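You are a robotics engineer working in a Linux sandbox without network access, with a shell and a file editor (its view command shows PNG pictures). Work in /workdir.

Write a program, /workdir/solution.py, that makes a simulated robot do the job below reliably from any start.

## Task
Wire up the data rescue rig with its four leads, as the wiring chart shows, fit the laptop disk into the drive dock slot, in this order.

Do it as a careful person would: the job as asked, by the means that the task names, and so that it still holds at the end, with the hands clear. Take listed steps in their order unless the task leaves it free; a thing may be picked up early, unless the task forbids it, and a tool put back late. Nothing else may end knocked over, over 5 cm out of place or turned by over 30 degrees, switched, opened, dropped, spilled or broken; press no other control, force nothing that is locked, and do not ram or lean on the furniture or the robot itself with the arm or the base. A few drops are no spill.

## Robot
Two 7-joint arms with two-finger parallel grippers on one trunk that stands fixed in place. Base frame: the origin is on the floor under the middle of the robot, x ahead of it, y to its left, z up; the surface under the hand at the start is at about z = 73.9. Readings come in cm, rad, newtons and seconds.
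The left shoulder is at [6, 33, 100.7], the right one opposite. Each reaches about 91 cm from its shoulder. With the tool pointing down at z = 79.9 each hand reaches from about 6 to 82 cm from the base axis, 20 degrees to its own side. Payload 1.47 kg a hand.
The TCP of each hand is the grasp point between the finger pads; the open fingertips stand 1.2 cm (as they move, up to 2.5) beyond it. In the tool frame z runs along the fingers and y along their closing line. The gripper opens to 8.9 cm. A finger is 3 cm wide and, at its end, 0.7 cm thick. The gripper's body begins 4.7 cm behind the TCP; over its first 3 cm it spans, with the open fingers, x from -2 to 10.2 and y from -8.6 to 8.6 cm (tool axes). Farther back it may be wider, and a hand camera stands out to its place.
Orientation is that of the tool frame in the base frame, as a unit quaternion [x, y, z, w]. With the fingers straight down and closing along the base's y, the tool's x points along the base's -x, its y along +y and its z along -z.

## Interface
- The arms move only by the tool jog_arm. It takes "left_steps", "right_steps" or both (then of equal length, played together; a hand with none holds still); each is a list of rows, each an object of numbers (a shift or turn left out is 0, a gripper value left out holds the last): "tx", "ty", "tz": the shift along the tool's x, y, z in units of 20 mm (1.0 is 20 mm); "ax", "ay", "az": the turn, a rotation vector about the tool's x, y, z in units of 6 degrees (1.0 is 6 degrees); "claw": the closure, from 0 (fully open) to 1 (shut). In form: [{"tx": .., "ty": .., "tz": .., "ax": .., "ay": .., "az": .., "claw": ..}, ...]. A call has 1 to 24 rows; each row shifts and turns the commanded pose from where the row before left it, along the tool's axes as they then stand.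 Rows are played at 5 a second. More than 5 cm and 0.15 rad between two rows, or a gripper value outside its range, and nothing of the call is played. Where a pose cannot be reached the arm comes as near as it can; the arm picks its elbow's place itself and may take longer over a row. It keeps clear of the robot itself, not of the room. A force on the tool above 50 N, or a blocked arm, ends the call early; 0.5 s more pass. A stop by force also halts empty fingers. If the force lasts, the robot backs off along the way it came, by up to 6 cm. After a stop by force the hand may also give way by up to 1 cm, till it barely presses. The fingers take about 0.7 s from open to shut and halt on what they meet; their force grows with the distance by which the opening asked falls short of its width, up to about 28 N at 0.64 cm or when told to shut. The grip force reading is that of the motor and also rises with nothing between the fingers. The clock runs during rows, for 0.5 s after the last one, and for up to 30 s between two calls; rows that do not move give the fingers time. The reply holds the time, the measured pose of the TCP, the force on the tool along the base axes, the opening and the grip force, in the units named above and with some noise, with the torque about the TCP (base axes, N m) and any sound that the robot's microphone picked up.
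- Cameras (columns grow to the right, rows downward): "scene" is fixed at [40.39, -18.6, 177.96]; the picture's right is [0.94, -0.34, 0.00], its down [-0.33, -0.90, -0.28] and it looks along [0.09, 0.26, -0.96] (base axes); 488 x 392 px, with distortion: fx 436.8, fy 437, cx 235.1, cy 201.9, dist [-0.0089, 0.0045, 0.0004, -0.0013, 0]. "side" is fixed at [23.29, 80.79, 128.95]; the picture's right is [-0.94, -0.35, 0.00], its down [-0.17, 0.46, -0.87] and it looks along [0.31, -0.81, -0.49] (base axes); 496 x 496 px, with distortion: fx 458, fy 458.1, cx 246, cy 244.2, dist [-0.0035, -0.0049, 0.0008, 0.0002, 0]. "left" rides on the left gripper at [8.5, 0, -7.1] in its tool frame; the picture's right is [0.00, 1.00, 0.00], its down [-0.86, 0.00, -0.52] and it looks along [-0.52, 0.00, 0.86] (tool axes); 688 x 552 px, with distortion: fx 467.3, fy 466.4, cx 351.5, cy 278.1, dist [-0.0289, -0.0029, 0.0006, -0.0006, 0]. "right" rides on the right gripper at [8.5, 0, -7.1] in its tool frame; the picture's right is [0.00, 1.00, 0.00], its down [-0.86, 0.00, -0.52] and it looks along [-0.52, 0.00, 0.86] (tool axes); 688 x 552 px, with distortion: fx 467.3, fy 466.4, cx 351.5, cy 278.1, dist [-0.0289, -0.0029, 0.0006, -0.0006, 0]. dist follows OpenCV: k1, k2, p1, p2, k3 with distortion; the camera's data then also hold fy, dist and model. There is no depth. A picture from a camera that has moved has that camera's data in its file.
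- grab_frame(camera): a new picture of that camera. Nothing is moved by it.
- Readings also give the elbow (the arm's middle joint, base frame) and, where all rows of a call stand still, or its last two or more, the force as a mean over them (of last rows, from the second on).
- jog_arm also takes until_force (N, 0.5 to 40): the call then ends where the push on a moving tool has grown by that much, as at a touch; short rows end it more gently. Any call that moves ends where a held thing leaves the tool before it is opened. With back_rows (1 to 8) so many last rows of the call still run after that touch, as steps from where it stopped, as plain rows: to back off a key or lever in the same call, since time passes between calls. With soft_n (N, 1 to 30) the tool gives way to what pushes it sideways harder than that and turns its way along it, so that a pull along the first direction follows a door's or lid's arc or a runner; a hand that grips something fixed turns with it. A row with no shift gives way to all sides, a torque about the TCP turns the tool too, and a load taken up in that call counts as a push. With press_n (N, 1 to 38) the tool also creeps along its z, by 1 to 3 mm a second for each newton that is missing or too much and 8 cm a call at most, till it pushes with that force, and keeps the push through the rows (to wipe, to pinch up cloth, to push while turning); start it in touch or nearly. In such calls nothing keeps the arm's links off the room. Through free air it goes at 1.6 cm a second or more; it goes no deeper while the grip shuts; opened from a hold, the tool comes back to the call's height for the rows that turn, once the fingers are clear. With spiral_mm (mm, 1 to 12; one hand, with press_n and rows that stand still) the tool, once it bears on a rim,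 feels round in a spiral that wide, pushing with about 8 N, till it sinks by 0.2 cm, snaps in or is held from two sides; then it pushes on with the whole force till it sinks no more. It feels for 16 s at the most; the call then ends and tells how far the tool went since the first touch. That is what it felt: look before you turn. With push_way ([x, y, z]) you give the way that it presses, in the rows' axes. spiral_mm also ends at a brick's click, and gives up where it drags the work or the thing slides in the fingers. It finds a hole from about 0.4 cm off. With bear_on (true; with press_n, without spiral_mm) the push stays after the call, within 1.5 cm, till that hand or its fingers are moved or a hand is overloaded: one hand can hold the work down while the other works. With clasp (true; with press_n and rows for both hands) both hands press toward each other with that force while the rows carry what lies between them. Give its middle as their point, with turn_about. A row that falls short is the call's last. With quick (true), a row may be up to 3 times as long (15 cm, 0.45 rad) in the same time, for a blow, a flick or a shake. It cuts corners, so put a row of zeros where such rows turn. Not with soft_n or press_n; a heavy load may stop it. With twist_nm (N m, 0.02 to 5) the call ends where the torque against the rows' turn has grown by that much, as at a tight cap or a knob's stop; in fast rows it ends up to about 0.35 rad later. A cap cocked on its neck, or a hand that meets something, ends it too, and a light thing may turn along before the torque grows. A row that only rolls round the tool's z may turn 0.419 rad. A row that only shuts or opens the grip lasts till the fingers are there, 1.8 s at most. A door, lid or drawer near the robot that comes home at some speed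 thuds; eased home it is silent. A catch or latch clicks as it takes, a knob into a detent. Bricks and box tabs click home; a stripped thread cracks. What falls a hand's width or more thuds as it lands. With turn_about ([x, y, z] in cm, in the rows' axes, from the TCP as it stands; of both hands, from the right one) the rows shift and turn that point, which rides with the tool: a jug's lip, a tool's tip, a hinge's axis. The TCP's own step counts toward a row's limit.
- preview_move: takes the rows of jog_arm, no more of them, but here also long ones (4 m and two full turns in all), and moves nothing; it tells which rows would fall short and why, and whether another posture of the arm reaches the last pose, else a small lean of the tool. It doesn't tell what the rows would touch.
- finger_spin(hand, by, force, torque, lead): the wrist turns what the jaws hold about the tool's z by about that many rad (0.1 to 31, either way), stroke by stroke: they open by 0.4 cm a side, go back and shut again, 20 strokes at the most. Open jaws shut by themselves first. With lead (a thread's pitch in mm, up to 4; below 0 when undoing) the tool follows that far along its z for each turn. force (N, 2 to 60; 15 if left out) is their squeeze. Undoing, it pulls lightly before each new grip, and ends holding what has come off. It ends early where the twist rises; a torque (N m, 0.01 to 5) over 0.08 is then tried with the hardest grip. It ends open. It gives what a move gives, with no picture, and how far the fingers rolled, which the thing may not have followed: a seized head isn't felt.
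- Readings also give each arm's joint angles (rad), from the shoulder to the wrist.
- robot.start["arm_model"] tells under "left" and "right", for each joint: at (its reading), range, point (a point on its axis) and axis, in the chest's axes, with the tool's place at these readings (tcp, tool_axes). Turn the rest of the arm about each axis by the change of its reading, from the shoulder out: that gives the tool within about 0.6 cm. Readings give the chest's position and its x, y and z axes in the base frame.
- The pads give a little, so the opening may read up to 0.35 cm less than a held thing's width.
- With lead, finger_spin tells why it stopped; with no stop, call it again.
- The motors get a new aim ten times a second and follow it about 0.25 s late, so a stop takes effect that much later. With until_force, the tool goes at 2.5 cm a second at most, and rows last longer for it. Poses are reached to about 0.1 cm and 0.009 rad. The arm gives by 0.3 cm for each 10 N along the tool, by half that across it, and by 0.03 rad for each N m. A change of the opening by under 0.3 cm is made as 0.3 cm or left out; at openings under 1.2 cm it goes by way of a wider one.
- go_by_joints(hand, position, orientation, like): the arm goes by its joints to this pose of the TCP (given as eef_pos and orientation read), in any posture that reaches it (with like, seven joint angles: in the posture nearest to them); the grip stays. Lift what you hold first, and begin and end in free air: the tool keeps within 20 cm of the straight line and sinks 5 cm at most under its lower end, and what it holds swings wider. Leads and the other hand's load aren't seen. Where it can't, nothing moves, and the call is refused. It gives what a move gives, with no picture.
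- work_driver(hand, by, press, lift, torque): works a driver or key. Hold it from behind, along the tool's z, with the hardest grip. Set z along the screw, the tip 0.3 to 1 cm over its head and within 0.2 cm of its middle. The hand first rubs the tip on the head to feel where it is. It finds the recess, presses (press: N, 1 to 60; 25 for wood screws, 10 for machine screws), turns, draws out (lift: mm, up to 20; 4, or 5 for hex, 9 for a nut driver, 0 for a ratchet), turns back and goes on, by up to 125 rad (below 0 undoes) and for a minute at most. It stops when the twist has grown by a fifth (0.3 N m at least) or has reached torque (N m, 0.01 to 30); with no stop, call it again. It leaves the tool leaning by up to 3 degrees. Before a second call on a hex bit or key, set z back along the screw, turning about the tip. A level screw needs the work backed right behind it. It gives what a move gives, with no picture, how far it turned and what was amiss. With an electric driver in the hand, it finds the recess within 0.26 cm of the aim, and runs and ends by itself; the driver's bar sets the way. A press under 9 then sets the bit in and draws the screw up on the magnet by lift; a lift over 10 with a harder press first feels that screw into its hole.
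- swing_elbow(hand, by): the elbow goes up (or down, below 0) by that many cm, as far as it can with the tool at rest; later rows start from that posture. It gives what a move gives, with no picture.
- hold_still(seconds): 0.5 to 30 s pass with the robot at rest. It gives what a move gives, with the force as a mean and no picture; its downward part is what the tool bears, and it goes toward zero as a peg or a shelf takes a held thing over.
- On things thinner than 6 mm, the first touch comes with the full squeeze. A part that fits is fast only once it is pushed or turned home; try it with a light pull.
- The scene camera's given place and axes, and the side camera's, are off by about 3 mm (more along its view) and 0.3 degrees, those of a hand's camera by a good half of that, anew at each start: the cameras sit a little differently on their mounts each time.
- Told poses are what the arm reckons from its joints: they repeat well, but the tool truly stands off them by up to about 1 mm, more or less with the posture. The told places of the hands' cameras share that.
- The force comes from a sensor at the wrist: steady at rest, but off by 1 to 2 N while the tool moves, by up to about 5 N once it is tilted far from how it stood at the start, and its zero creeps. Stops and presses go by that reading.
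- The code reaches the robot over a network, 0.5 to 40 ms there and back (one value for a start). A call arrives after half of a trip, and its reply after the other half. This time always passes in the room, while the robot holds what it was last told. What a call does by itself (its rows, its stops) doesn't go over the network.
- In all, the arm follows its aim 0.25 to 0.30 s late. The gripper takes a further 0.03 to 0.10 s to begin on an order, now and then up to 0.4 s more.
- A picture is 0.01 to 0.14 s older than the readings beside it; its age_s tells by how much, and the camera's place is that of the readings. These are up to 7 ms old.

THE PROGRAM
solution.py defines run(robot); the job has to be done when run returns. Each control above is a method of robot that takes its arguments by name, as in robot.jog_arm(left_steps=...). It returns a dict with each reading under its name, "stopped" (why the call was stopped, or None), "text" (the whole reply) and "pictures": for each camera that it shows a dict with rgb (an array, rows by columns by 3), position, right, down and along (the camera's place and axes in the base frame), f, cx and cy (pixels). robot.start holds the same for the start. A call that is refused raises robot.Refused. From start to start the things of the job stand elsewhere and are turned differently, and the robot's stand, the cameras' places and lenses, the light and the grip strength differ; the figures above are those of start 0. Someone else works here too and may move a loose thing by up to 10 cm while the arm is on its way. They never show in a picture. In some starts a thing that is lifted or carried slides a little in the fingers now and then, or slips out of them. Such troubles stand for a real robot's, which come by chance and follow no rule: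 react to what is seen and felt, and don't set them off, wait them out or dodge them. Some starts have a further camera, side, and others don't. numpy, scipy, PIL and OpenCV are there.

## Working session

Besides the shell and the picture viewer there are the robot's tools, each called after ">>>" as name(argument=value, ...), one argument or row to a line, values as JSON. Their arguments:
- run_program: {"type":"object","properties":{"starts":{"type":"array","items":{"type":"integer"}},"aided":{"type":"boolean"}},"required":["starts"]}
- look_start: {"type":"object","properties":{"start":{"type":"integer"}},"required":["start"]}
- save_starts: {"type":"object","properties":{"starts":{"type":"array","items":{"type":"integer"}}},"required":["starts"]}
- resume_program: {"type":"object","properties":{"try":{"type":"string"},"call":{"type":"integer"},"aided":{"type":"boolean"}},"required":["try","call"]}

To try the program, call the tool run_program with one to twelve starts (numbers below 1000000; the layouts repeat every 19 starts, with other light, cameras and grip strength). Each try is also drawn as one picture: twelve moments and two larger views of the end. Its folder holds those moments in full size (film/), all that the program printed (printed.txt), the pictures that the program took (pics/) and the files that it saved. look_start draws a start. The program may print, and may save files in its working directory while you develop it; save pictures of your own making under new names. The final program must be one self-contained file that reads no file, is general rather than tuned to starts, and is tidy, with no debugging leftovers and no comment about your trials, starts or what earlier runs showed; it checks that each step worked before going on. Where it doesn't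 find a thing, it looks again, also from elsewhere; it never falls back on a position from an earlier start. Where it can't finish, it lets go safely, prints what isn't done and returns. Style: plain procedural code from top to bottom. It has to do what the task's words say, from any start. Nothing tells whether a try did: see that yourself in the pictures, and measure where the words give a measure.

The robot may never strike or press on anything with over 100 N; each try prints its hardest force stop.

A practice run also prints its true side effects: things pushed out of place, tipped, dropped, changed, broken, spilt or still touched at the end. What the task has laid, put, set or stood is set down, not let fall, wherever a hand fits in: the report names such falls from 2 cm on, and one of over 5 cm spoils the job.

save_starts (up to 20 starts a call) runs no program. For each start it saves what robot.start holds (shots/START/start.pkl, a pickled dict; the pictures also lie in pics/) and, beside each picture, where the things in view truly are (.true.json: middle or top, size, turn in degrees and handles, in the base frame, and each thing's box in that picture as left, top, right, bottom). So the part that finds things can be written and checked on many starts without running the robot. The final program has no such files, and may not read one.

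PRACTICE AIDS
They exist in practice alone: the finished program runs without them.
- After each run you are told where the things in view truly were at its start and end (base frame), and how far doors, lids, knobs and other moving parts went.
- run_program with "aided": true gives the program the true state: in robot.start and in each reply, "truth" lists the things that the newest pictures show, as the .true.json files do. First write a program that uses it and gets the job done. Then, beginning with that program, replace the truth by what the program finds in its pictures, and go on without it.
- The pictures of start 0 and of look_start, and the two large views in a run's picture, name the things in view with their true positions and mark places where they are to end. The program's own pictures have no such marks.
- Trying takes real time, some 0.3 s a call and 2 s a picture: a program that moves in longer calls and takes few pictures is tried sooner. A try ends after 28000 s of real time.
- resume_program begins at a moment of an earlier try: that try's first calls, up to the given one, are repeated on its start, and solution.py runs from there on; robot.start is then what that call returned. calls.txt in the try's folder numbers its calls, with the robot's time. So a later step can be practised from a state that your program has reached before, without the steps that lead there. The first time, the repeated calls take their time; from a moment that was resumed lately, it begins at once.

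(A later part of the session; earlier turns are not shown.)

>>> run_program(
  starts=[150,151,152,153,154,155,156,157,158,159,160,161],
)

```text
start 150: the program ran to its end; ended at 1087 s after 790 calls; force stops 0; side effects: none; picture: runs/036_start150/film.png
truly, at the start (base frame, cm): red power lead middle [42.2, 20.0, 74.3]; red power plug middle [52.3, 24.2, 74.5], turned -81.0 degrees; red power plug middle [53.1, 19.2, 74.5], turned -81.0 degrees; blue data lead middle [45.1, 1.4, 74.2]; blue data plug middle [55.5, -1.9, 74.4], turned -120.0 degrees; blue data plug middle [53.0, -6.2, 74.4], turned -120.0 degrees; yellow network lead middle [43.3, -7.2, 74.3]; yellow network plug middle [53.5, -11.6, 74.6], turned -127.0 degrees; yellow network plug middle [50.5, -15.6, 74.6], turned -126.0 degrees; black video lead middle [30.8, -41.2, 74.2]; black video plug middle [39.1, -29.7, 74.5], turned -57.0 degrees; black video plug middle [44.6, -38.1, 74.5], turned -57.0 degrees; laptop disk middle [49.5, 33.5, 79.7], turned 12.0 degrees; drive dock slot top [67.0, 9.8, 78.4], turned -91.0 degrees; drive stand middle [49.5, 33.5, 75.3], turned 12.0 degrees; return label middle [48.4, 54.6, 81.5], turned -91.0 degrees
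truly, at the end (base frame, cm): red power lead middle [50.6, 18.3, 76.2]; red power plug middle [60.8, 23.9, 78.4], turned -90.0 degrees; red power plug middle [60.6, 12.7, 78.4], turned -91.0 degrees; blue data lead middle [50.2, 2.3, 76.5]; blue data plug middle [60.5, 7.1, 78.4], turned -91.0 degrees; blue data plug middle [60.3, -2.8, 78.4], turned -91.0 degrees; yellow network lead middle [49.9, -24.0, 76.4]; yellow network plug middle [60.2, -18.4, 78.5], turned -91.0 degrees; yellow network plug middle [60.0, -30.1, 78.4], turned -91.0 degrees; black video lead middle [49.6, -29.0, 76.5]; black video plug middle [60.1, -13.2, 78.4], turned -91.0 degrees; black video plug middle [59.6, -45.1, 78.4], turned -91.0 degrees; laptop disk middle [55.4, 27.1, 76.5], turned 130.0 degrees; drive dock slot top [67.0, 9.8, 78.4], turned -91.0 degrees; drive stand middle [49.5, 33.5, 75.3], turned 12.0 degrees; return label middle [48.4, 54.6, 81.5], turned -91.0 degrees

start 151: the program ran to its end; ended at 2083 s after 1150 calls; force stops 0; side effects: none; picture: runs/036_start151/film.png
truly, at the start (base frame, cm): red power lead middle [50.1, 24.2, 74.1]; red power plug middle [61.2, 25.8, 74.4], turned -112.0 degrees; red power plug middle [59.3, 21.2, 74.4], turned -112.0 degrees; blue data lead middle [45.8, 5.8, 74.0]; blue data plug middle [56.7, 6.2, 74.3], turned -101.0 degrees; blue data plug middle [55.7, 1.3, 74.3], turned -101.0 degrees; yellow network lead middle [42.6, -7.8, 74.1]; yellow network plug middle [53.5, -5.6, 74.5], turned -92.0 degrees; yellow network plug middle [53.4, -10.6, 74.5], turned -91.0 degrees; black video lead middle [28.8, -20.0, 73.8]; black video plug middle [43.0, -19.0, 74.3], turned -106.0 degrees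; black video plug middle [40.2, -28.6, 74.3], turned -106.0 degrees; laptop disk middle [50.3, 31.3, 79.5], turned -44.0 degrees; drive dock slot top [69.5, 9.3, 78.2], turned -97.0 degrees; drive stand middle [50.3, 31.3, 75.1], turned -44.0 degrees; return label middle [55.6, 55.8, 81.3], turned -97.0 degrees
truly, at the end (base frame, cm): red power lead middle [54.4, 17.7, 76.3]; red power plug middle [64.8, 24.0, 78.3], turned -97.0 degrees; red power plug middle [63.4, 12.9, 78.3], turned -97.0 degrees; blue data lead middle [52.0, 3.6, 76.4]; blue data plug middle [62.7, 7.3, 78.3], turned -97.0 degrees; blue data plug middle [61.5, -2.5, 78.3], turned -97.0 degrees; yellow network lead middle [49.0, -22.6, 76.2]; yellow network plug middle [59.9, -18.0, 78.3], turned -96.0 degrees; yellow network plug middle [58.5, -29.7, 78.3], turned -97.0 degrees; black video lead middle [48.2, -27.5, 76.3]; black video plug middle [60.3, -12.8, 78.3], turned -96.0 degrees; black video plug middle [56.5, -44.5, 78.3], turned -97.0 degrees; laptop disk middle [41.8, -8.7, 78.8], turned -7.0 degrees; drive dock slot top [69.5, 9.3, 78.2], turned -97.0 degrees; drive stand middle [50.3, 31.3, 75.1], turned -44.0 degrees; wiring chart middle [89.8, -9.4, 90.9], turned -97.0 degrees

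start 152: the program ran to its end; ended at 2317 s after 1452 calls; force stops 0; side effects: none; picture: runs/036_start152/film.png
truly, at the start (base frame, cm): red power lead middle [38.6, 25.1, 73.7]; red power plug middle [47.1, 32.0, 74.0], turned -64.0 degrees; red power plug middle [49.3, 27.5, 74.0], turned -64.0 degrees; blue data lead middle [42.6, 2.2, 73.8]; blue data plug middle [51.8, 8.0, 73.9], turned -71.0 degrees; blue data plug middle [53.5, 3.3, 73.9], turned -70.0 degrees; yellow network lead middle [46.4, -0.9, 73.8]; yellow network plug middle [57.5, -3.9, 74.1], turned -118.0 degrees; yellow network plug middle [54.3, -8.3, 74.1], turned -116.0 degrees; black video lead middle [34.6, -23.2, 73.7]; black video plug middle [46.8, -16.0, 74.0], turned -80.0 degrees; black video plug middle [48.5, -25.8, 74.0], turned -80.0 degrees; laptop disk middle [43.0, 40.7, 79.1], turned -14.0 degrees; drive dock slot top [67.4, 23.0, 77.8], turned -89.0 degrees; drive stand middle [43.0, 40.7, 74.8], turned -14.0 degrees; return label middle [46.9, 67.0, 81.0], turned -89.0 degrees
truly, at the end (base frame, cm): red power lead middle [50.8, 30.1, 76.7]; red power plug middle [60.5, 36.8, 77.9], turned -87.0 degrees; red power plug middle [60.9, 25.6, 77.9], turned -86.0 degrees; blue data lead middle [51.4, 16.3, 75.5]; blue data plug middle [61.0, 20.1, 77.9], turned -88.0 degrees; blue data plug middle [61.3, 10.2, 77.9], turned -89.0 degrees; yellow network lead middle [51.8, -11.5, 75.9]; yellow network plug middle [61.9, -5.4, 77.9], turned -88.0 degrees; yellow network plug middle [62.2, -17.1, 77.9], turned -89.0 degrees; black video lead middle [51.7, -16.5, 75.9]; black video plug middle [61.6, -0.2, 77.9], turned -88.0 degrees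; black video plug middle [62.4, -32.1, 77.9], turned -89.0 degrees; laptop disk middle [47.6, 25.2, 74.1], turned 63.0 degrees; drive stand middle [43.0, 40.7, 74.8], turned -14.0 degrees; return label middle [46.9, 67.0, 81.0], turned -89.0 degrees; label feeder middle [52.0, 67.2, 77.2], turned -89.0 degrees

start 153: the program ran to its end; ended at 2575 s after 1602 calls; force stops 0; side effects: none; picture: runs/036_start153/film.png
truly, at the start (base frame, cm): red power lead middle [35.7, 11.8, 73.9]; red power plug middle [46.6, 11.6, 74.1], turned -104.0 degrees; red power plug middle [45.3, 6.7, 74.1], turned -104.0 degrees; blue data lead middle [42.4, 3.0, 73.8]; blue data plug middle [52.3, -1.7, 74.0], turned -128.0 degrees; blue data plug middle [49.2, -5.6, 74.0], turned -128.0 degrees; yellow network lead middle [32.5, -26.4, 73.8]; yellow network plug middle [43.4, -24.2, 74.2], turned -92.0 degrees; yellow network plug middle [43.2, -29.2, 74.2], turned -92.0 degrees; black video lead middle [28.9, -44.8, 73.8]; black video plug middle [39.0, -34.9, 74.1], turned -66.0 degrees; black video plug middle [43.0, -44.1, 74.1], turned -66.0 degrees; laptop disk middle [55.6, 27.5, 79.2], turned -26.0 degrees; drive dock slot top [64.3, 1.3, 77.9], turned -92.0 degrees; drive stand middle [55.6, 27.5, 74.9], turned -26.0 degrees; return label middle [46.8, 46.6, 81.1], turned -92.0 degrees
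truly, at the end (base frame, cm): red power lead middle [48.7, 12.5, 76.8]; red power plug middle [58.4, 15.7, 78.0], turned -96.0 degrees; red power plug middle [58.0, 4.4, 78.0], turned -93.0 degrees; blue data lead middle [47.3, -5.7, 76.1]; blue data plug middle [57.7, -1.2, 78.0], turned -92.0 degrees; blue data plug middle [57.3, -11.1, 78.0], turned -93.0 degrees; yellow network lead middle [46.3, -32.1, 75.9]; yellow network plug middle [56.8, -26.7, 78.0], turned -92.0 degrees; yellow network plug middle [56.3, -38.4, 78.0], turned -93.0 degrees; black video lead middle [45.9, -37.0, 76.0]; black video plug middle [56.8, -21.5, 78.0], turned -92.0 degrees; black video plug middle [55.5, -53.3, 78.0], turned -93.0 degrees; laptop disk middle [53.4, 19.5, 74.0], turned -25.0 degrees; drive dock slot top [64.3, 1.3, 77.9], turned -92.0 degrees; return label middle [46.8, 46.6, 81.1], turned -92.0 degrees; label feeder middle [51.9, 46.4, 77.3], turned -92.0 degrees

start 154: the program ran to its end; ended at 2968 s after 1842 calls; force stops 1, the hardest at 71 N; side effects: none; picture: runs/036_start154/film.png
truly, at the start (base frame, cm): red power lead middle [37.8, 4.1, 73.8]; red power plug middle [46.3, 10.9, 74.1], turned -65.0 degrees; red power plug middle [48.4, 6.3, 74.1], turned -67.0 degrees; blue data lead middle [38.9, -5.6, 73.8]; blue data plug middle [48.4, 0.4, 74.0], turned -69.0 degrees; blue data plug middle [49.5, -4.3, 74.0], turned -69.0 degrees; yellow network lead middle [38.4, -30.5, 73.9]; yellow network plug middle [48.6, -26.0, 74.2], turned -79.0 degrees; yellow network plug middle [49.5, -31.0, 74.2], turned -79.0 degrees; black video lead middle [26.9, -37.1, 73.8]; black video plug middle [41.1, -36.0, 74.1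], turned -107.0 degrees; black video plug middle [38.2, -45.6, 74.1], turned -106.0 degrees; laptop disk middle [55.5, 27.6, 79.2], turned 19.0 degrees; drive dock slot top [65.5, 4.2, 77.9], turned -96.0 degrees; drive stand middle [55.5, 27.6, 74.9], turned 19.0 degrees
truly, at the end (base frame, cm): red power lead middle [50.0, 14.2, 75.9]; red power plug middle [60.7, 18.8, 77.9], turned -95.0 degrees; red power plug middle [59.5, 7.7, 78.0], turned -97.0 degrees; blue data lead middle [48.8, -4.3, 76.6]; blue data plug middle [58.8, 2.1, 78.0], turned -96.0 degrees; blue data plug middle [57.7, -7.8, 78.0], turned 84.0 degrees; yellow network lead middle [45.3, -27.9, 75.9]; yellow network plug middle [56.1, -23.3, 78.0], turned -96.0 degrees; yellow network plug middle [54.8, -34.9, 78.0], turned -97.0 degrees; black video lead middle [44.5, -32.8, 76.0]; black video plug middle [56.5, -18.1, 77.9], turned -96.0 degrees; black video plug middle [53.0, -49.8, 78.0], turned -97.0 degrees; laptop disk middle [16.8, -12.0, 5.1], turned -62.0 degrees; drive dock slot top [65.5, 4.2, 77.9], turned -96.0 degrees; return label middle [51.2, 50.5, 81.1], turned -96.0 degrees; drive stand middle [55.5, 27.6, 74.9], turned 19.0 degrees

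start 155: the program ran to its end; ended at 2831 s after 1915 calls; force stops 0; side effects: none; picture: runs/036_start155/film.png
truly, at the start (base frame, cm): red power lead middle [42.1, 28.7, 74.1]; red power plug middle [52.1, 24.4, 74.4], turned -127.0 degrees; red power plug middle [49.1, 20.4, 74.4], turned -127.0 degrees; blue data lead middle [41.9, 8.6, 74.1]; blue data plug middle [51.8, 13.2, 74.3], turned -78.0 degrees; blue data plug middle [52.9, 8.3, 74.3], turned -78.0 degrees; yellow network lead middle [38.9, -6.2, 74.1]; yellow network plug middle [49.3, -2.4, 74.5], turned -83.0 degrees; yellow network plug middle [49.9, -7.4, 74.5], turned -83.0 degrees; black video lead middle [27.3, -24.4, 73.9]; black video plug middle [41.5, -24.6, 74.4], turned -112.0 degrees; black video plug middle [37.8, -34.0, 74.4], turned -111.0 degrees; laptop disk middle [56.8, 40.3, 79.5], turned 24.0 degrees; drive dock slot top [66.4, 12.1, 78.2], turned -94.0 degrees; drive stand middle [56.8, 40.3, 75.2], turned 24.0 degrees
truly, at the end (base frame, cm): red power lead middle [52.3, 22.2, 78.2]; red power plug middle [61.0, 26.5, 78.3], turned -94.0 degrees; red power plug middle [60.2, 15.4, 78.3], turned -96.0 degrees; blue data lead middle [49.2, 5.7, 76.3]; blue data plug middle [59.8, 9.8, 78.2], turned -94.0 degrees; blue data plug middle [59.0, -0.1, 78.3], turned -95.0 degrees; yellow network lead middle [47.3, -20.6, 76.2]; yellow network plug middle [58.0, -15.6, 78.3], turned -94.0 degrees; yellow network plug middle [57.1, -27.3, 78.3], turned -95.0 degrees; black video lead middle [46.7, -25.5, 76.3]; black video plug middle [58.2, -10.4, 78.3], turned -94.0 degrees; black video plug middle [55.7, -42.2, 78.3], turned -95.0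 degrees; laptop disk middle [53.3, 30.0, 74.3], turned -57.0 degrees; return label middle [50.6, 58.0, 81.4], turned -94.0 degrees; drive stand middle [56.9, 40.3, 75.2], turned 24.0 degrees; label feeder middle [55.6, 57.6, 77.6], turned -94.0 degrees

start 156: the program ran to its end; ended at 2255 s after 1590 calls; force stops 0; side effects: none; picture: runs/036_start156/film.png
truly, at the start (base frame, cm): red power lead middle [39.0, 23.2, 74.7]; red power plug middle [49.8, 21.8, 75.0], turned -111.0 degrees; red power plug middle [48.0, 17.1, 75.0], turned -111.0 degrees; blue data lead middle [45.4, -4.0, 74.7]; blue data plug middle [56.3, -3.4, 74.9], turned -100.0 degrees; blue data plug middle [55.4, -8.3, 74.9], turned -100.0 degrees; yellow network lead middle [45.9, -15.9, 74.8]; yellow network plug middle [57.0, -17.0, 75.1], turned -109.0 degrees; yellow network plug middle [55.4, -21.7, 75.1], turned -109.0 degrees; black video lead middle [44.3, -41.5, 74.7]; black video plug middle [51.9, -29.5, 75.0], turned -53.0 degrees; black video plug middle [57.9, -37.5, 75.0], turned -53.0 degrees; laptop disk middle [40.1, 33.6, 80.2], turned -24.0 degrees; drive dock slot top [65.2, 11.4, 78.8], turned -85.0 degrees; drive stand middle [40.1, 33.6, 75.8], turned -24.0 degrees; return label middle [42.1, 54.1, 82.0], turned -85.0 degrees
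truly, at the end (base frame, cm): red power lead middle [48.4, 18.4, 76.3]; red power plug middle [57.6, 24.8, 78.9], turned -85.0 degrees; red power plug middle [58.5, 13.7, 78.9], turned -85.0 degrees; blue data lead middle [49.2, 2.2, 77.0]; blue data plug middle [59.0, 8.0, 78.9], turned -85.0 degrees; blue data plug middle [59.8, -1.8, 78.9], turned -85.0 degrees; yellow network lead middle [51.6, -24.0, 76.9]; yellow network plug middle [61.4, -17.3, 78.9], turned -85.0 degrees; yellow network plug middle [62.4, -29.0, 78.9], turned -85.0 degrees; black video lead middle [51.8, -29.0, 77.0]; black video plug middle [60.7, -12.2, 79.0], turned -85.0 degrees; black video plug middle [63.4, -44.0, 78.9], turned -85.0 degrees; laptop disk middle [45.6, 22.1, 75.3], turned 14.0 degrees; drive stand middle [40.1, 33.6, 75.8], turned -24.0 degrees; return label middle [42.1, 54.1, 82.0], turned -85.0 degrees; label feeder middle [47.2, 54.5, 78.2], turned -85.0 degrees
truly, parts that move: teal mailer right inner wall turns from 90 (shut) to 0 (open) degrees: -0 at the start, -0 to -0 on the way, -0 at the end

start 157: the program ran to its end; ended at 1195 s after 781 calls; force stops 0; side effects: none; picture: runs/036_start157/film.png
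truly, at the start (base frame, cm): red power lead middle [42.1, 17.3, 74.1]; red power plug middle [52.1, 21.6, 74.4], turned -80.0 degrees; red power plug middle [52.9, 16.7, 74.4], turned -80.0 degrees; blue data lead middle [39.4, -8.9, 74.1]; blue data plug middle [49.3, -4.3, 74.3], turned -78.0 degrees; blue data plug middle [50.3, -9.2, 74.3], turned -78.0 degrees; yellow network lead middle [37.1, -25.3, 74.1]; yellow network plug middle [47.8, -22.4, 74.5], turned -88.0 degrees; yellow network plug middle [48.0, -27.4, 74.5], turned -88.0 degrees; black video lead middle [35.1, -40.9, 74.0]; black video plug middle [48.3, -35.7, 74.3], turned -89.0 degrees; black video plug middle [48.4, -45.7, 74.3], turned -89.0 degrees; laptop disk middle [38.0, 29.4, 79.5], turned -22.0 degrees; drive dock slot top [64.2, 8.6, 78.2], turned -94.0 degrees; drive stand middle [38.0, 29.4, 75.2], turned -22.0 degrees
truly, at the end (base frame, cm): red power lead middle [40.8, 17.6, 74.1]; red power plug middle [51.2, 14.5, 74.4], turned -120.0 degrees; red power plug middle [48.7, 10.1, 74.4], turned -120.0 degrees; blue data lead middle [43.2, 10.6, 74.1]; blue data plug middle [54.5, 12.4, 74.3], turned -91.0 degrees; blue data plug middle [53.2, 7.8, 74.3], turned -90.0 degrees; yellow network lead middle [46.5, -24.7, 76.2]; yellow network plug middle [56.1, -19.2, 78.3], turned -93.0 degrees; yellow network plug middle [55.3, -30.8, 78.3], turned -96.0 degrees; black video lead middle [45.1, -29.9, 75.5]; black video plug middle [55.3, -11.3, 74.3], turned -58.0 degrees; black video plug middle [54.2, -45.8, 78.3], turned -94.0 degrees; laptop disk middle [38.0, 29.4, 79.5], turned -22.0 degrees; drive stand middle [38.0, 29.4, 75.2], turned -22.0 degrees; return label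 middle [47.8, 54.3, 81.3], turned -94.0 degrees; label feeder middle [52.8, 54.0, 77.5], turned -94.0 degrees

start 158: the program ran to its end; ended at 1773 s after 1351 calls; force stops 0; side effects: none; picture: runs/036_start158/film.png
truly, at the start (base frame, cm): red power lead middle [48.3, 22.8, 74.7]; red power plug middle [58.5, 26.7, 75.0], turned -82.0 degrees; red power plug middle [59.2, 21.8, 75.0], turned -82.0 degrees; blue data lead middle [47.6, 5.6, 74.7]; blue data plug middle [57.3, 0.6, 74.9], turned -131.0 degrees; blue data plug middle [54.0, -3.2, 74.9], turned -131.0 degrees; yellow network lead middle [44.9, -15.0, 74.8]; yellow network plug middle [55.8, -12.7, 75.1], turned -92.0 degrees; yellow network plug middle [55.7, -17.7, 75.1], turned -91.0 degrees; black video lead middle [34.0, -26.7, 74.7]; black video plug middle [48.0, -24.3, 75.0], turned -101.0 degrees; black video plug middle [46.1, -34.2, 75.0], turned -101.0 degrees; laptop disk middle [50.8, 39.2, 80.1], turned 5.0 degrees; drive dock slot top [72.3, 13.3, 78.8], turned -97.0 degrees; drive stand middle [50.8, 39.2, 75.8], turned 5.0 degrees
truly, at the end (base frame, cm): red power lead middle [56.8, 23.5, 77.0]; red power plug middle [67.5, 28.0, 79.0], turned -97.0 degrees; red power plug middle [66.2, 16.8, 78.8], turned -97.0 degrees; blue data lead middle [54.8, 7.6, 77.0]; blue data plug middle [65.5, 11.2, 78.9], turned -97.0 degrees; blue data plug middle [64.3, 1.4, 78.9], turned -97.0 degrees; yellow network lead middle [51.8, -18.6, 76.9]; yellow network plug middle [62.7, -14.1, 78.9], turned -96.0 degrees; yellow network plug middle [61.3, -25.7, 78.9], turned -97.0 degrees; black video lead middle [51.0, -23.5, 77.0]; black video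 plug middle [63.1, -8.9, 78.9], turned -96.0 degrees; black video plug middle [59.3, -40.6, 78.9], turned -97.0 degrees; laptop disk middle [72.2, 13.3, 83.8], turned -97.0 degrees; drive dock slot top [72.3, 13.3, 78.8], turned -97.0 degrees; drive stand middle [50.7, 39.2, 75.8], turned 5.0 degrees; return label middle [58.3, 59.8, 82.0], turned -97.0 degrees

start 159: the program ran to its end; ended at 1145 s after 834 calls; force stops 0; side effects: none; picture: runs/036_start159/film.png
truly, at the start (base frame, cm): red power lead middle [39.2, 9.9, 74.9]; red power plug middle [49.8, 12.4, 75.2], turned -90.0 degrees; red power plug middle [49.8, 7.4, 75.2], turned -90.0 degrees; blue data lead middle [53.5, 5.6, 74.9]; blue data plug middle [61.9, 12.9, 75.1], turned -66.0 degrees; blue data plug middle [63.9, 8.3, 75.1], turned -66.0 degrees; yellow network lead middle [56.7, -21.4, 75.0]; yellow network plug middle [64.2, -13.2, 75.3], turned -56.0 degrees; yellow network plug middle [67.0, -17.4, 75.3], turned -56.0 degrees; black video lead middle [46.8, -38.4, 74.9]; black video plug middle [55.9, -27.5, 75.2], turned -61.0 degrees; black video plug middle [60.8, -36.2, 75.2], turned -61.0 degrees; laptop disk middle [49.9, 32.0, 80.4], turned 35.0 degrees; drive dock slot top [73.9, 11.8, 79.0], turned -84.0 degrees; drive stand middle [49.9, 32.0, 76.0], turned 35.0 degrees
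truly, at the end (base frame, cm): red power lead middle [56.5, 18.3, 77.2]; red power plug middle [65.9, 24.9, 79.1], turned -84.0 degrees; red power plug middle [67.2, 13.8, 79.1], turned -84.0 degrees; blue data lead middle [58.3, 1.9, 77.2]; blue data plug middle [67.8, 8.2, 79.1], turned -84.0 degrees; blue data plug middle [68.9, -1.6, 79.2], turned -84.0 degrees; yellow network lead middle [61.3, -24.0, 77.1]; yellow network plug middle [70.9, -17.1, 79.1], turned -83.0 degrees; yellow network plug middle [72.2, -28.7, 79.1], turned -84.0 degrees; black video lead middle [61.7, -29.0, 77.2]; black video plug middle [70.1, -11.9, 79.1], turned -83.0 degrees; black video plug middle [73.7, -43.6, 79.1], turned -84.0 degrees; laptop disk middle [57.4, 28.3, 78.1], turned -169.0 degrees; return label middle [49.6, 53.8, 82.2], turned -84.0 degrees; drive stand middle [49.9, 32.0, 76.0], turned 35.0 degrees; label feeder middle [54.7, 54.4, 78.4], turned -84.0 degrees

start 160: the program ran to its end; ended at 1849 s after 1348 calls; force stops 0; side effects: none; picture: runs/036_start160/film.png
truly, at the start (base frame, cm): red power lead middle [45.8, 17.2, 73.5]; red power plug middle [56.6, 19.1, 73.8], turned -94.0 degrees; red power plug middle [56.3, 14.1, 73.8], turned -94.0 degrees; blue data lead middle [41.2, 4.3, 73.5]; blue data plug middle [49.3, 11.7, 73.7], turned -61.0 degrees; blue data plug middle [51.8, 7.3, 73.7], turned -61.0 degrees; yellow network lead middle [43.4, -18.5, 73.5]; yellow network plug middle [54.4, -17.4, 73.9], turned -98.0 degrees; yellow network plug middle [53.8, -22.4, 73.9], turned -98.0 degrees; black video lead middle [38.2, -30.5, 73.5]; black video plug middle [51.7, -26.1, 73.8], turned -93.0 degrees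; black video plug middle [51.3, -36.1, 73.8], turned -93.0 degrees; laptop disk middle [49.1, 36.7, 78.9], turned 18.0 degrees; drive dock slot top [67.3, 14.1, 77.6], turned -91.0 degrees; drive stand middle [49.1, 36.7, 74.6], turned 18.0 degrees
truly, at the end (base frame, cm): red power lead middle [51.0, 22.6, 75.2]; red power plug middle [60.9, 28.2, 77.6], turned -91.0 degrees; red power plug middle [60.9, 17.0, 77.7], turned -90.0 degrees; blue data lead middle [50.5, 6.6, 75.7]; blue data plug middle [60.8, 11.4, 77.7], turned -90.0 degrees; blue data plug middle [60.7, 1.5, 77.7], turned -91.0 degrees; yellow network lead middle [50.3, -19.8, 75.6]; yellow network plug middle [60.7, -14.1, 77.7], turned -90.0 degrees; yellow network plug middle [60.6, -25.8, 77.7], turned -91.0 degrees; black video lead middle [50.1, -24.7, 75.7]; black video plug middle [60.5, -8.9, 77.7], turned -91.0 degrees; black video plug middle [60.2, -40.8, 77.7], turned -91.0 degrees; laptop disk middle [50.0, 29.4, 75.5], turned 55.0 degrees; drive dock slot top [67.3, 14.1, 77.6], turned -91.0 degrees; drive stand middle [49.0, 36.7, 74.6], turned 18.0 degrees; return label middle [48.4, 58.9, 80.8], turned -91.0 degrees

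start 161: the program ran to its end; ended at 1206 s after 906 calls; force stops 0; side effects: none; picture: runs/036_start161/film.png
truly, at the start (base frame, cm): red power lead middle [38.8, 30.7, 73.9]; red power plug middle [49.9, 31.6, 74.2], turned -109.0 degrees; red power plug middle [48.3, 26.9, 74.2], turned -109.0 degrees; blue data lead middle [38.5, 21.0, 73.9]; blue data plug middle [48.5, 16.7, 74.1], turned -126.0 degrees; blue data plug middle [45.6, 12.6, 74.1], turned -126.0 degrees; yellow network lead middle [38.9, -14.6, 74.2]; yellow network plug middle [47.5, -7.2, 74.3], turned -64.0 degrees; yellow network plug middle [49.6, -11.9, 74.3], turned -61.0 degrees; black video lead middle [34.7, -17.3, 73.9]; black video plug middle [48.4, -20.1, 74.1], turned -117.0 degrees; black video plug middle [43.8, -28.0, 74.1], turned -118.0 degrees; laptop disk middle [36.1, 36.2, 79.3], turned -5.0 degrees; drive dock slot top [62.3, 16.8, 78.0], turned -95.0 degrees; drive stand middle [36.1, 36.2, 75.0], turned -5.0 degrees; wiring chart middle [82.0, -3.6, 90.7], turned -98.0 degrees
truly, at the end (base frame, cm): red power lead middle [46.6, 25.2, 75.9]; red power plug middle [57.0, 31.2, 78.0], turned -94.0 degrees; red power plug middle [56.1, 20.1, 78.1], turned -95.0 degrees; blue data lead middle [45.0, 10.4, 76.1]; blue data plug middle [55.6, 14.5, 78.1], turned -94.0 degrees; blue data plug middle [54.8, 4.6, 78.1], turned -95.0 degrees; yellow network lead middle [43.0, -15.9, 76.0]; yellow network plug middle [53.7, -10.9, 78.1], turned -95.0 degrees; yellow network plug middle [52.7, -22.6, 78.1], turned -95.0 degrees; black video lead middle [42.3, -20.8, 76.1]; black video plug middle [53.9, -5.7, 78.1], turned -94.0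 degrees; black video plug middle [51.3, -37.5, 78.1], turned -95.0 degrees; laptop disk middle [51.6, 24.5, 77.1], turned -126.0 degrees; drive stand middle [36.1, 36.3, 75.0], turned -5.0 degrees; return label middle [46.6, 62.7, 81.1], turned -95.0 degrees; label feeder middle [51.7, 62.3, 77.3], turned -95.0 degrees
```

```bash
cd /workdir && ls && wc -l src/* && python sm.py 036 200 | head -150
```

```text
ba.pkl
ba.py
build.py
debug.py
dev.py
drop.sh
e1.py
e2.py
e3.py
ed.py
kin.py
lib0.py
lib1.py
mock.py
mont.py
pics
planes.pkl
pr.sh
pv.py
resume.py
rp.py
runs
sd.py
shots
show.py
sm.py
sol.py
sol_old.py
solution.py
src
src_011
src_012
src_013
src_020
src_026
src_033
start0
sweep.py
t1.py
t10.py
t11.py
t12.py
t13.py
t14.py
t15.py
t16.py
t17.py
t18.py
t19.py
t2.py
t20.py
t21.py
t22.py
t23.py
t24.py
t25.py
t26.py
t27.py
t28.py
t29.py
t3.py
t30.py
t31.py
t4.py
t5.py
t6.py
t7.py
t8.py
t9.py
t_arm.py
t_disk.py
t_disk2.py
t_lay.py
t_mount.py
t_mount2.py
t_plugs.py
t_print.py
v
x_disk.py
x_drop.py
x_drop.tpl
x_drops.py
x_mix.py
x_resume.py
  214 src/p0_facts.py
  334 src/p1_vision.py
  214 src/p2_find.py
  350 src/p3_arms.py
  202 src/p4_survey.py
  245 src/p5_plan.py
  334 src/p6_leads.py
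  215 src/p7_disk.py
 2108 total
start150 MIXED 45:  bla>Sr(15) bla>-r[2.0,0,0,0 aside] yel>Br(13) yel>Rr[2.0,0,180,2](14) bla>Rr(13) red>-l[2.0,0,0,0 aside] red>-l[2.5,0,0,0 aside] blu>Rl[2.5,22,0,0 aside] blu>Rl(12) blu>Dl(12) red>
start151 MIXED 44:  bla>Sr(12) bla>-r[2.0,0,0,0 aside] yel>Br(14) yel>Rr[2.5,0,180,0](11) bla>Rr(19) blu>Rr(12) blu>Dl(9) red>Dl(17) red>Pl(18)
start152 MIXED 43:  bla>Sr(17) bla>-r[2.0,0,0,1 aside] yel>Br(12) yel>Rl(15) bla>Rr(11) blu>Dl(13) red>-l[2.0,0,0,0 aside] red>-l[2.5,-10,0,2 aside] blu>Rr(10) red>Dl(9) red>Pl(8)
start153 MIXED 43:  bla>Sr(15) bla>-r[2.0,0,0,0 aside] yel>Br(11) yel>Rr(10) bla>Rr(19) red>-l[2.0,0,0,0 aside] red>-l[2.0,0,0,0 aside] blu>Rr(10) blu>Dr(18) red>Dr(8) red>Pl(12)
start154 MIXED 42:  bla>Sr(12) bla>-r[2.0,0,0,0 aside] yel>Br(15) yel>Rr(12) bla>Rr(16) red>-l[2.0,0,0,0 aside] red>-r[2.0,0,0,0 aside] blu>Rl(10) blu>Dl(16) red>Dl(12) red>Pl(11)
start155 MIXED 42:  bla>Sr(16) bla>-r[2.5,10,0,0 aside] yel>Br(15) yel>Rr(13) bla>Rr(22) red>-l[2.0,0,0,0 aside] red>-l[2.0,0,0,0 aside] blu>Rl(24) blu>Dl(20) red>Dl(15) red>Pl(23)
start156 MIXED 43:  bla>Sr(10) bla>-r[2.5,10,0,21 aside] <Note: the right fingers came down on something> bla>-r[0.2,-35,0,0 aside]BB <Note: the right arm was held up on its way> <put down early 5.936
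start157 MIXED 45:  bla>Sr(10) bla>-r[2.0,-10,0,59 aside] <STOP go_by_joints stopped (right hand): the held thing left the tool; the commanded pose i> <stop stopped (right hand): the held thing left t
start158 MIXED 44:  bla>Sr(21) bla>-r[2.0,-10,0,3 aside] yel>Br(11) yel>Rr(15) bla>Rr(22) red>-l[2.0,0,0,0 aside] red>-l[2.0,0,0,0 aside]{0.32 0.00} blu>Rl(13) blu>Dl(16) red>Dl(19) red>Pl(11)
start159 MIXED 45:  bla>Sr(13) bla>-r[2.0,10,0,21 aside]{0.24 1.31} yel>Br[2.0,22,0,0 aside] yel>Br(13) yel>Rr(12) blu>-l[2.0,0,0,0 aside] bla>Rr[2.0,-10,180,0](10) blu>Dl(9) blu>Rr(12) red>Dl{0.55 0.
start160 MIXED 42:  bla>Sr(24) bla>-r[2.0,10,0,0 aside] yel>Br(12) yel>Rr(13) bla>Rr(12) blu>Dl(13) blu>Rr(11) red>Pl(15) red>Dl[2.0,0,180,0](11)
start161 MIXED 46:  bla>Sr(19) bla>-r[2.0,0,0,0 aside] yel>Br(11) yel>Rl(13) bla>Rr(15) blu>Rl(10) blu>Dl[2.0,0,0,4]{0.44 -0.03}(13) red>Dl(15) red>Pl(10)
```

```bash
cd /workdir && python sm.py 036 3000 | grep -E "start15[467]"; ls runs | tail -14; cat runs/036*157/printed.txt | tail -70 | cut -c1-260
```

```text
start154 MIXED 42:  bla>Sr(12) bla>-r[2.0,0,0,0 aside] yel>Br(15) yel>Rr(12) bla>Rr(16) red>-l[2.0,0,0,0 aside] red>-r[2.0,0,0,0 aside] blu>Rl(10) blu>Dl(16) red>Dl(12) red>Pl(11)
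start156 MIXED 43:  bla>Sr(10) bla>-r[2.5,10,0,21 aside] <Note: the right fingers came down on something> bla>-r[0.2,-35,0,0 aside]BB <Note: the right arm was held up on its way> <put down early 5.936131258252061 [-0.4  0.8  2.5]> bla>-r[2.0,0,0,0 aside] yel>Br(11) yel>Rr(13) bla>Rr(24) blu>Dl(22) red>-l[3.2,10,0,0 aside] blu>Rr(9) red>Dl{0.50 0.00}(12) red>Pl(16)
start157 MIXED 45:  bla>Sr(10) bla>-r[2.0,-10,0,59 aside] <STOP go_by_joints stopped (right hand): the held thing left the tool; the commanded pose i> <stop stopped (right hand): the held thing left the tool; the commanded pose is now the mea> <Note: the right arm was held up on its way> bla>-r[2.0,-10,0,48 aside]{0.37 0.01} yel>Br <Note: the right fingers came down on something> yel>Br{0.39 0.00}(13) bla>-r[2.0,0,0,164 aside] <pull [ 1.7  1.5 -3.3]> <pull [1.7 2.9 0.1]> <stop None [ 45.48 -38.83  77.68] [ 46.23 -37.77  77.97] [11.5 17.1  1.1]> <give way [11.9 18.1  0.5] [ 46.23 -37.77  77.97]> <jog short None [-0.66 -1.1  -0.43]> <Note: the right arm was held up on its way> yel>Rr(9) bla>Rr[2.5,10,0,36] <pull [ 1.7 -4.2 -2.2]> <pull [  2.9 -11.9  -3.7]> <Note: the black lead is caught> bla>R <cable right [-22.04 -38.46   0.4 ] [-15.27 -50.71   0.4 ] 54 True> bla>Rr[2.5,10,0,6] <pull [ 2.2 -8.8 -1.4]> <Note: the black lead is caught> bla>Rr[2.0,10,0,54] <Note: the right fingers came down on something> bla>R <cable right [-19.46 -40.17   0.4 ] [-14.95 -52.19   0.4 ] -142 True> bla>Rr[2.5,0,0,107]{0.51 0.06}EE <Note: the black plug stopped short in RESCUE COMPUTER VIDEO> <Not done: the red lead is not in POWER UNIT 12 V OUT> <Not done: the red lead is not in DRIVE DOCK 12 V IN> <Not done: the blue lead is not in DRIVE DOCK DATA> <Not done: the blue lead is not in RESCUE COMPUTER SOURCE> <Not done: the black lead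 is not in RESCUE COMPUTER VIDEO> <Not done: the disk is not in the dock> <END 3 1194>
035_start148
035_start149
036_start150
036_start151
036_start152
036_start153
036_start154
036_start155
036_start156
036_start157
036_start158
036_start159
036_start160
036_start161
825 MOVE yellow ('RESCUE COMPUTER', 'NETWORK')
#79  again [0.06 0.08 0.25] 1.75 free [ 0.02  0.   -1.11] 0.97
  grasp right 1 (2.0, 10, 0, 1.5, 0, 1.0) True 3.6
#80  again [-0.03 -0.    0.08] 1.78 free [ 0.14 -0.09 -1.46] 0.99
  gripped above 0.14 excess 0.00 27.6
#81  held [ 0.07 -0.04 -1.14] 0.92 [352.87 381.06]
#82  held [-0.01  0.08 -2.72] 0.92 [352.81 381.73]
  socket [-0.02  0.  ] 0.98
1.20:-0 0.92:2 0.71:3 0.49:7 0.38:9 0.08:9 snap [-9.   0.8  0.4]
#83 found black [(array([ -7.82, -44.36]), -39, 1.36)]
#84 found blue [(array([-3.57,  3.29]), -1, 1.9), (array([-4.6 , -1.45]), 0, 1.85)]
900 MOVE black ('RESCUE COMPUTER', 'VIDEO')
#85  again [ 0.16  0.06 -1.3 ] 1.59 free [-0.03  0.04  0.22] 1.0
  grasp right -1 (2.5, 10, 0, 1.5, 36, 1.3) True 11.3
#86  again [0.02 0.02 0.45] 1.45 free [ 0.01 -0.03  0.78] 1.0
  gripped above 0.13 excess 0.01 28.2
#87  held [0.06 0.05 4.92] 0.85 [352.83 392.45]
  carry at 6.4
  pull [ 1.7 -4.2 -2.2]
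  pull [  2.9 -11.9  -3.7]
Note: the black lead is caught
#88#89 found black [(array([ -6.94, -34.6 ]), -22, 1.52)]
#90 found blue [(array([-3.6 ,  3.26]), -1, 1.89), (array([-4.62, -1.48]), 0, 1.87)]
966 MOVE black ('RESCUE COMPUTER', 'VIDEO')
#91  cable right [-22.04 -38.46   0.4 ] [-15.27 -50.71   0.4 ] 54 True
  gripped above 0.12 width 0.29
#92 found black [(array([ -8.19, -35.39]), 9, 1.54)]
#93 found blue [(array([-3.54,  3.24]), -1, 1.87), (array([-4.56, -1.49]), 0, 1.83)]
1010 MOVE black ('RESCUE COMPUTER', 'VIDEO')
#94  again [ 0.34 -0.01 -0.22] 1.59 free [-0.11  0.02  5.96] 1.0
#95  again [ 0.09 -0.01 -0.46] 1.55 free [-0.32  0.28 -3.71] 0.92
  grasp right -1 (2.5, 10, 0, 1.5, 6, 3.5) True 9.1
#96  again [0.2  0.01 0.45] 1.34 free [-0.39  0.09  6.9 ] 1.0
  gripped above 0.17 excess 0.01 27.7
#97  held [-0.5   0.38 -5.55] 0.61 [353.3  383.16]
  pull [ 2.2 -8.8 -1.4]
Note: the black lead is caught
#98 found black [(array([ -7.42, -33.81]), 15, 1.46)]
#99 found blue [(array([-3.57,  3.27]), -1, 1.9), (array([-4.59, -1.47]), 0, 1.87)]
1060 MOVE black ('RESCUE COMPUTER', 'VIDEO')
#100  again [ 0.26 -0.05 -0.35] 1.63 free [-0.32  0.27 -5.37] 0.92
  grasp right -1 (2.0, 10, 0, 1.5, 54, 1.8) True 12.9
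#101  again [-0.12  0.22 -2.93] 1.46 free [-0.08  0.06  0.54] 1.0
Note: the right fingers came down on something
#102 found black [(array([ -7.02, -33.65]), 14, 1.47)]
#103 found blue [(array([-3.6 ,  3.22]), -1, 1.86), (array([-4.63, -1.51]), 0, 1.83)]
1088 MOVE black ('RESCUE COMPUTER', 'VIDEO')
#104  cable right [-19.46 -40.17   0.4 ] [-14.95 -52.19   0.4 ] -142 True
  gripped above 0.10 width 0.24
#105 found black [(array([ -9.28, -37.11]), 10, 1.72)]
#106 found blue [(array([-3.55,  3.25]), -1, 1.88), (array([-4.58, -1.5 ]), 0, 1.84)]
1128 MOVE black ('RESCUE COMPUTER', 'VIDEO')
#107  again [ 0.16  0.01 -0.32] 1.57 free [ 0.    0.1  -5.04] 0.93
  grasp right -1 (2.5, 0, 0, 1.5, 107, 3.7) True 17.0
#108  again [ 0.04 -0.02  0.39] 1.67 free [ 0.03 -0.   -1.2 ] 0.97
  gripped above 0.51 excess 0.06 27.8
#109  held [-0.11  0.11  4.71] 0.82 [352.73 395.5 ]
#110  held [-0.12  0.23  1.31] 0.87 [352.75 396.04]
  socket [-0.03  0.01] 0.92
0.81:0 0.67:4 0.57:10 0.56:12 0.53:18 0.50:23 0.49:23 0.47:26 0.46:29 0.45:30 end [-30.1   1.1   1.4]
0.79:2 0.75:7 0.70:10 0.67:13 0.61:18 0.43:18 0.06:16 -1.30:3 end [-2.8  0.2  0.8]
Note: the black plug stopped short in RESCUE COMPUTER VIDEO
Not done: the red lead is not in POWER UNIT 12 V OUT
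Not done: the red lead is not in DRIVE DOCK 12 V IN
Not done: the blue lead is not in DRIVE DOCK DATA
Not done: the blue lead is not in RESCUE COMPUTER SOURCE
Not done: the black lead is not in RESCUE COMPUTER VIDEO
Not done: the disk is not in the dock

 END 3 1194                                                                                                                                                                                                                                                         
```

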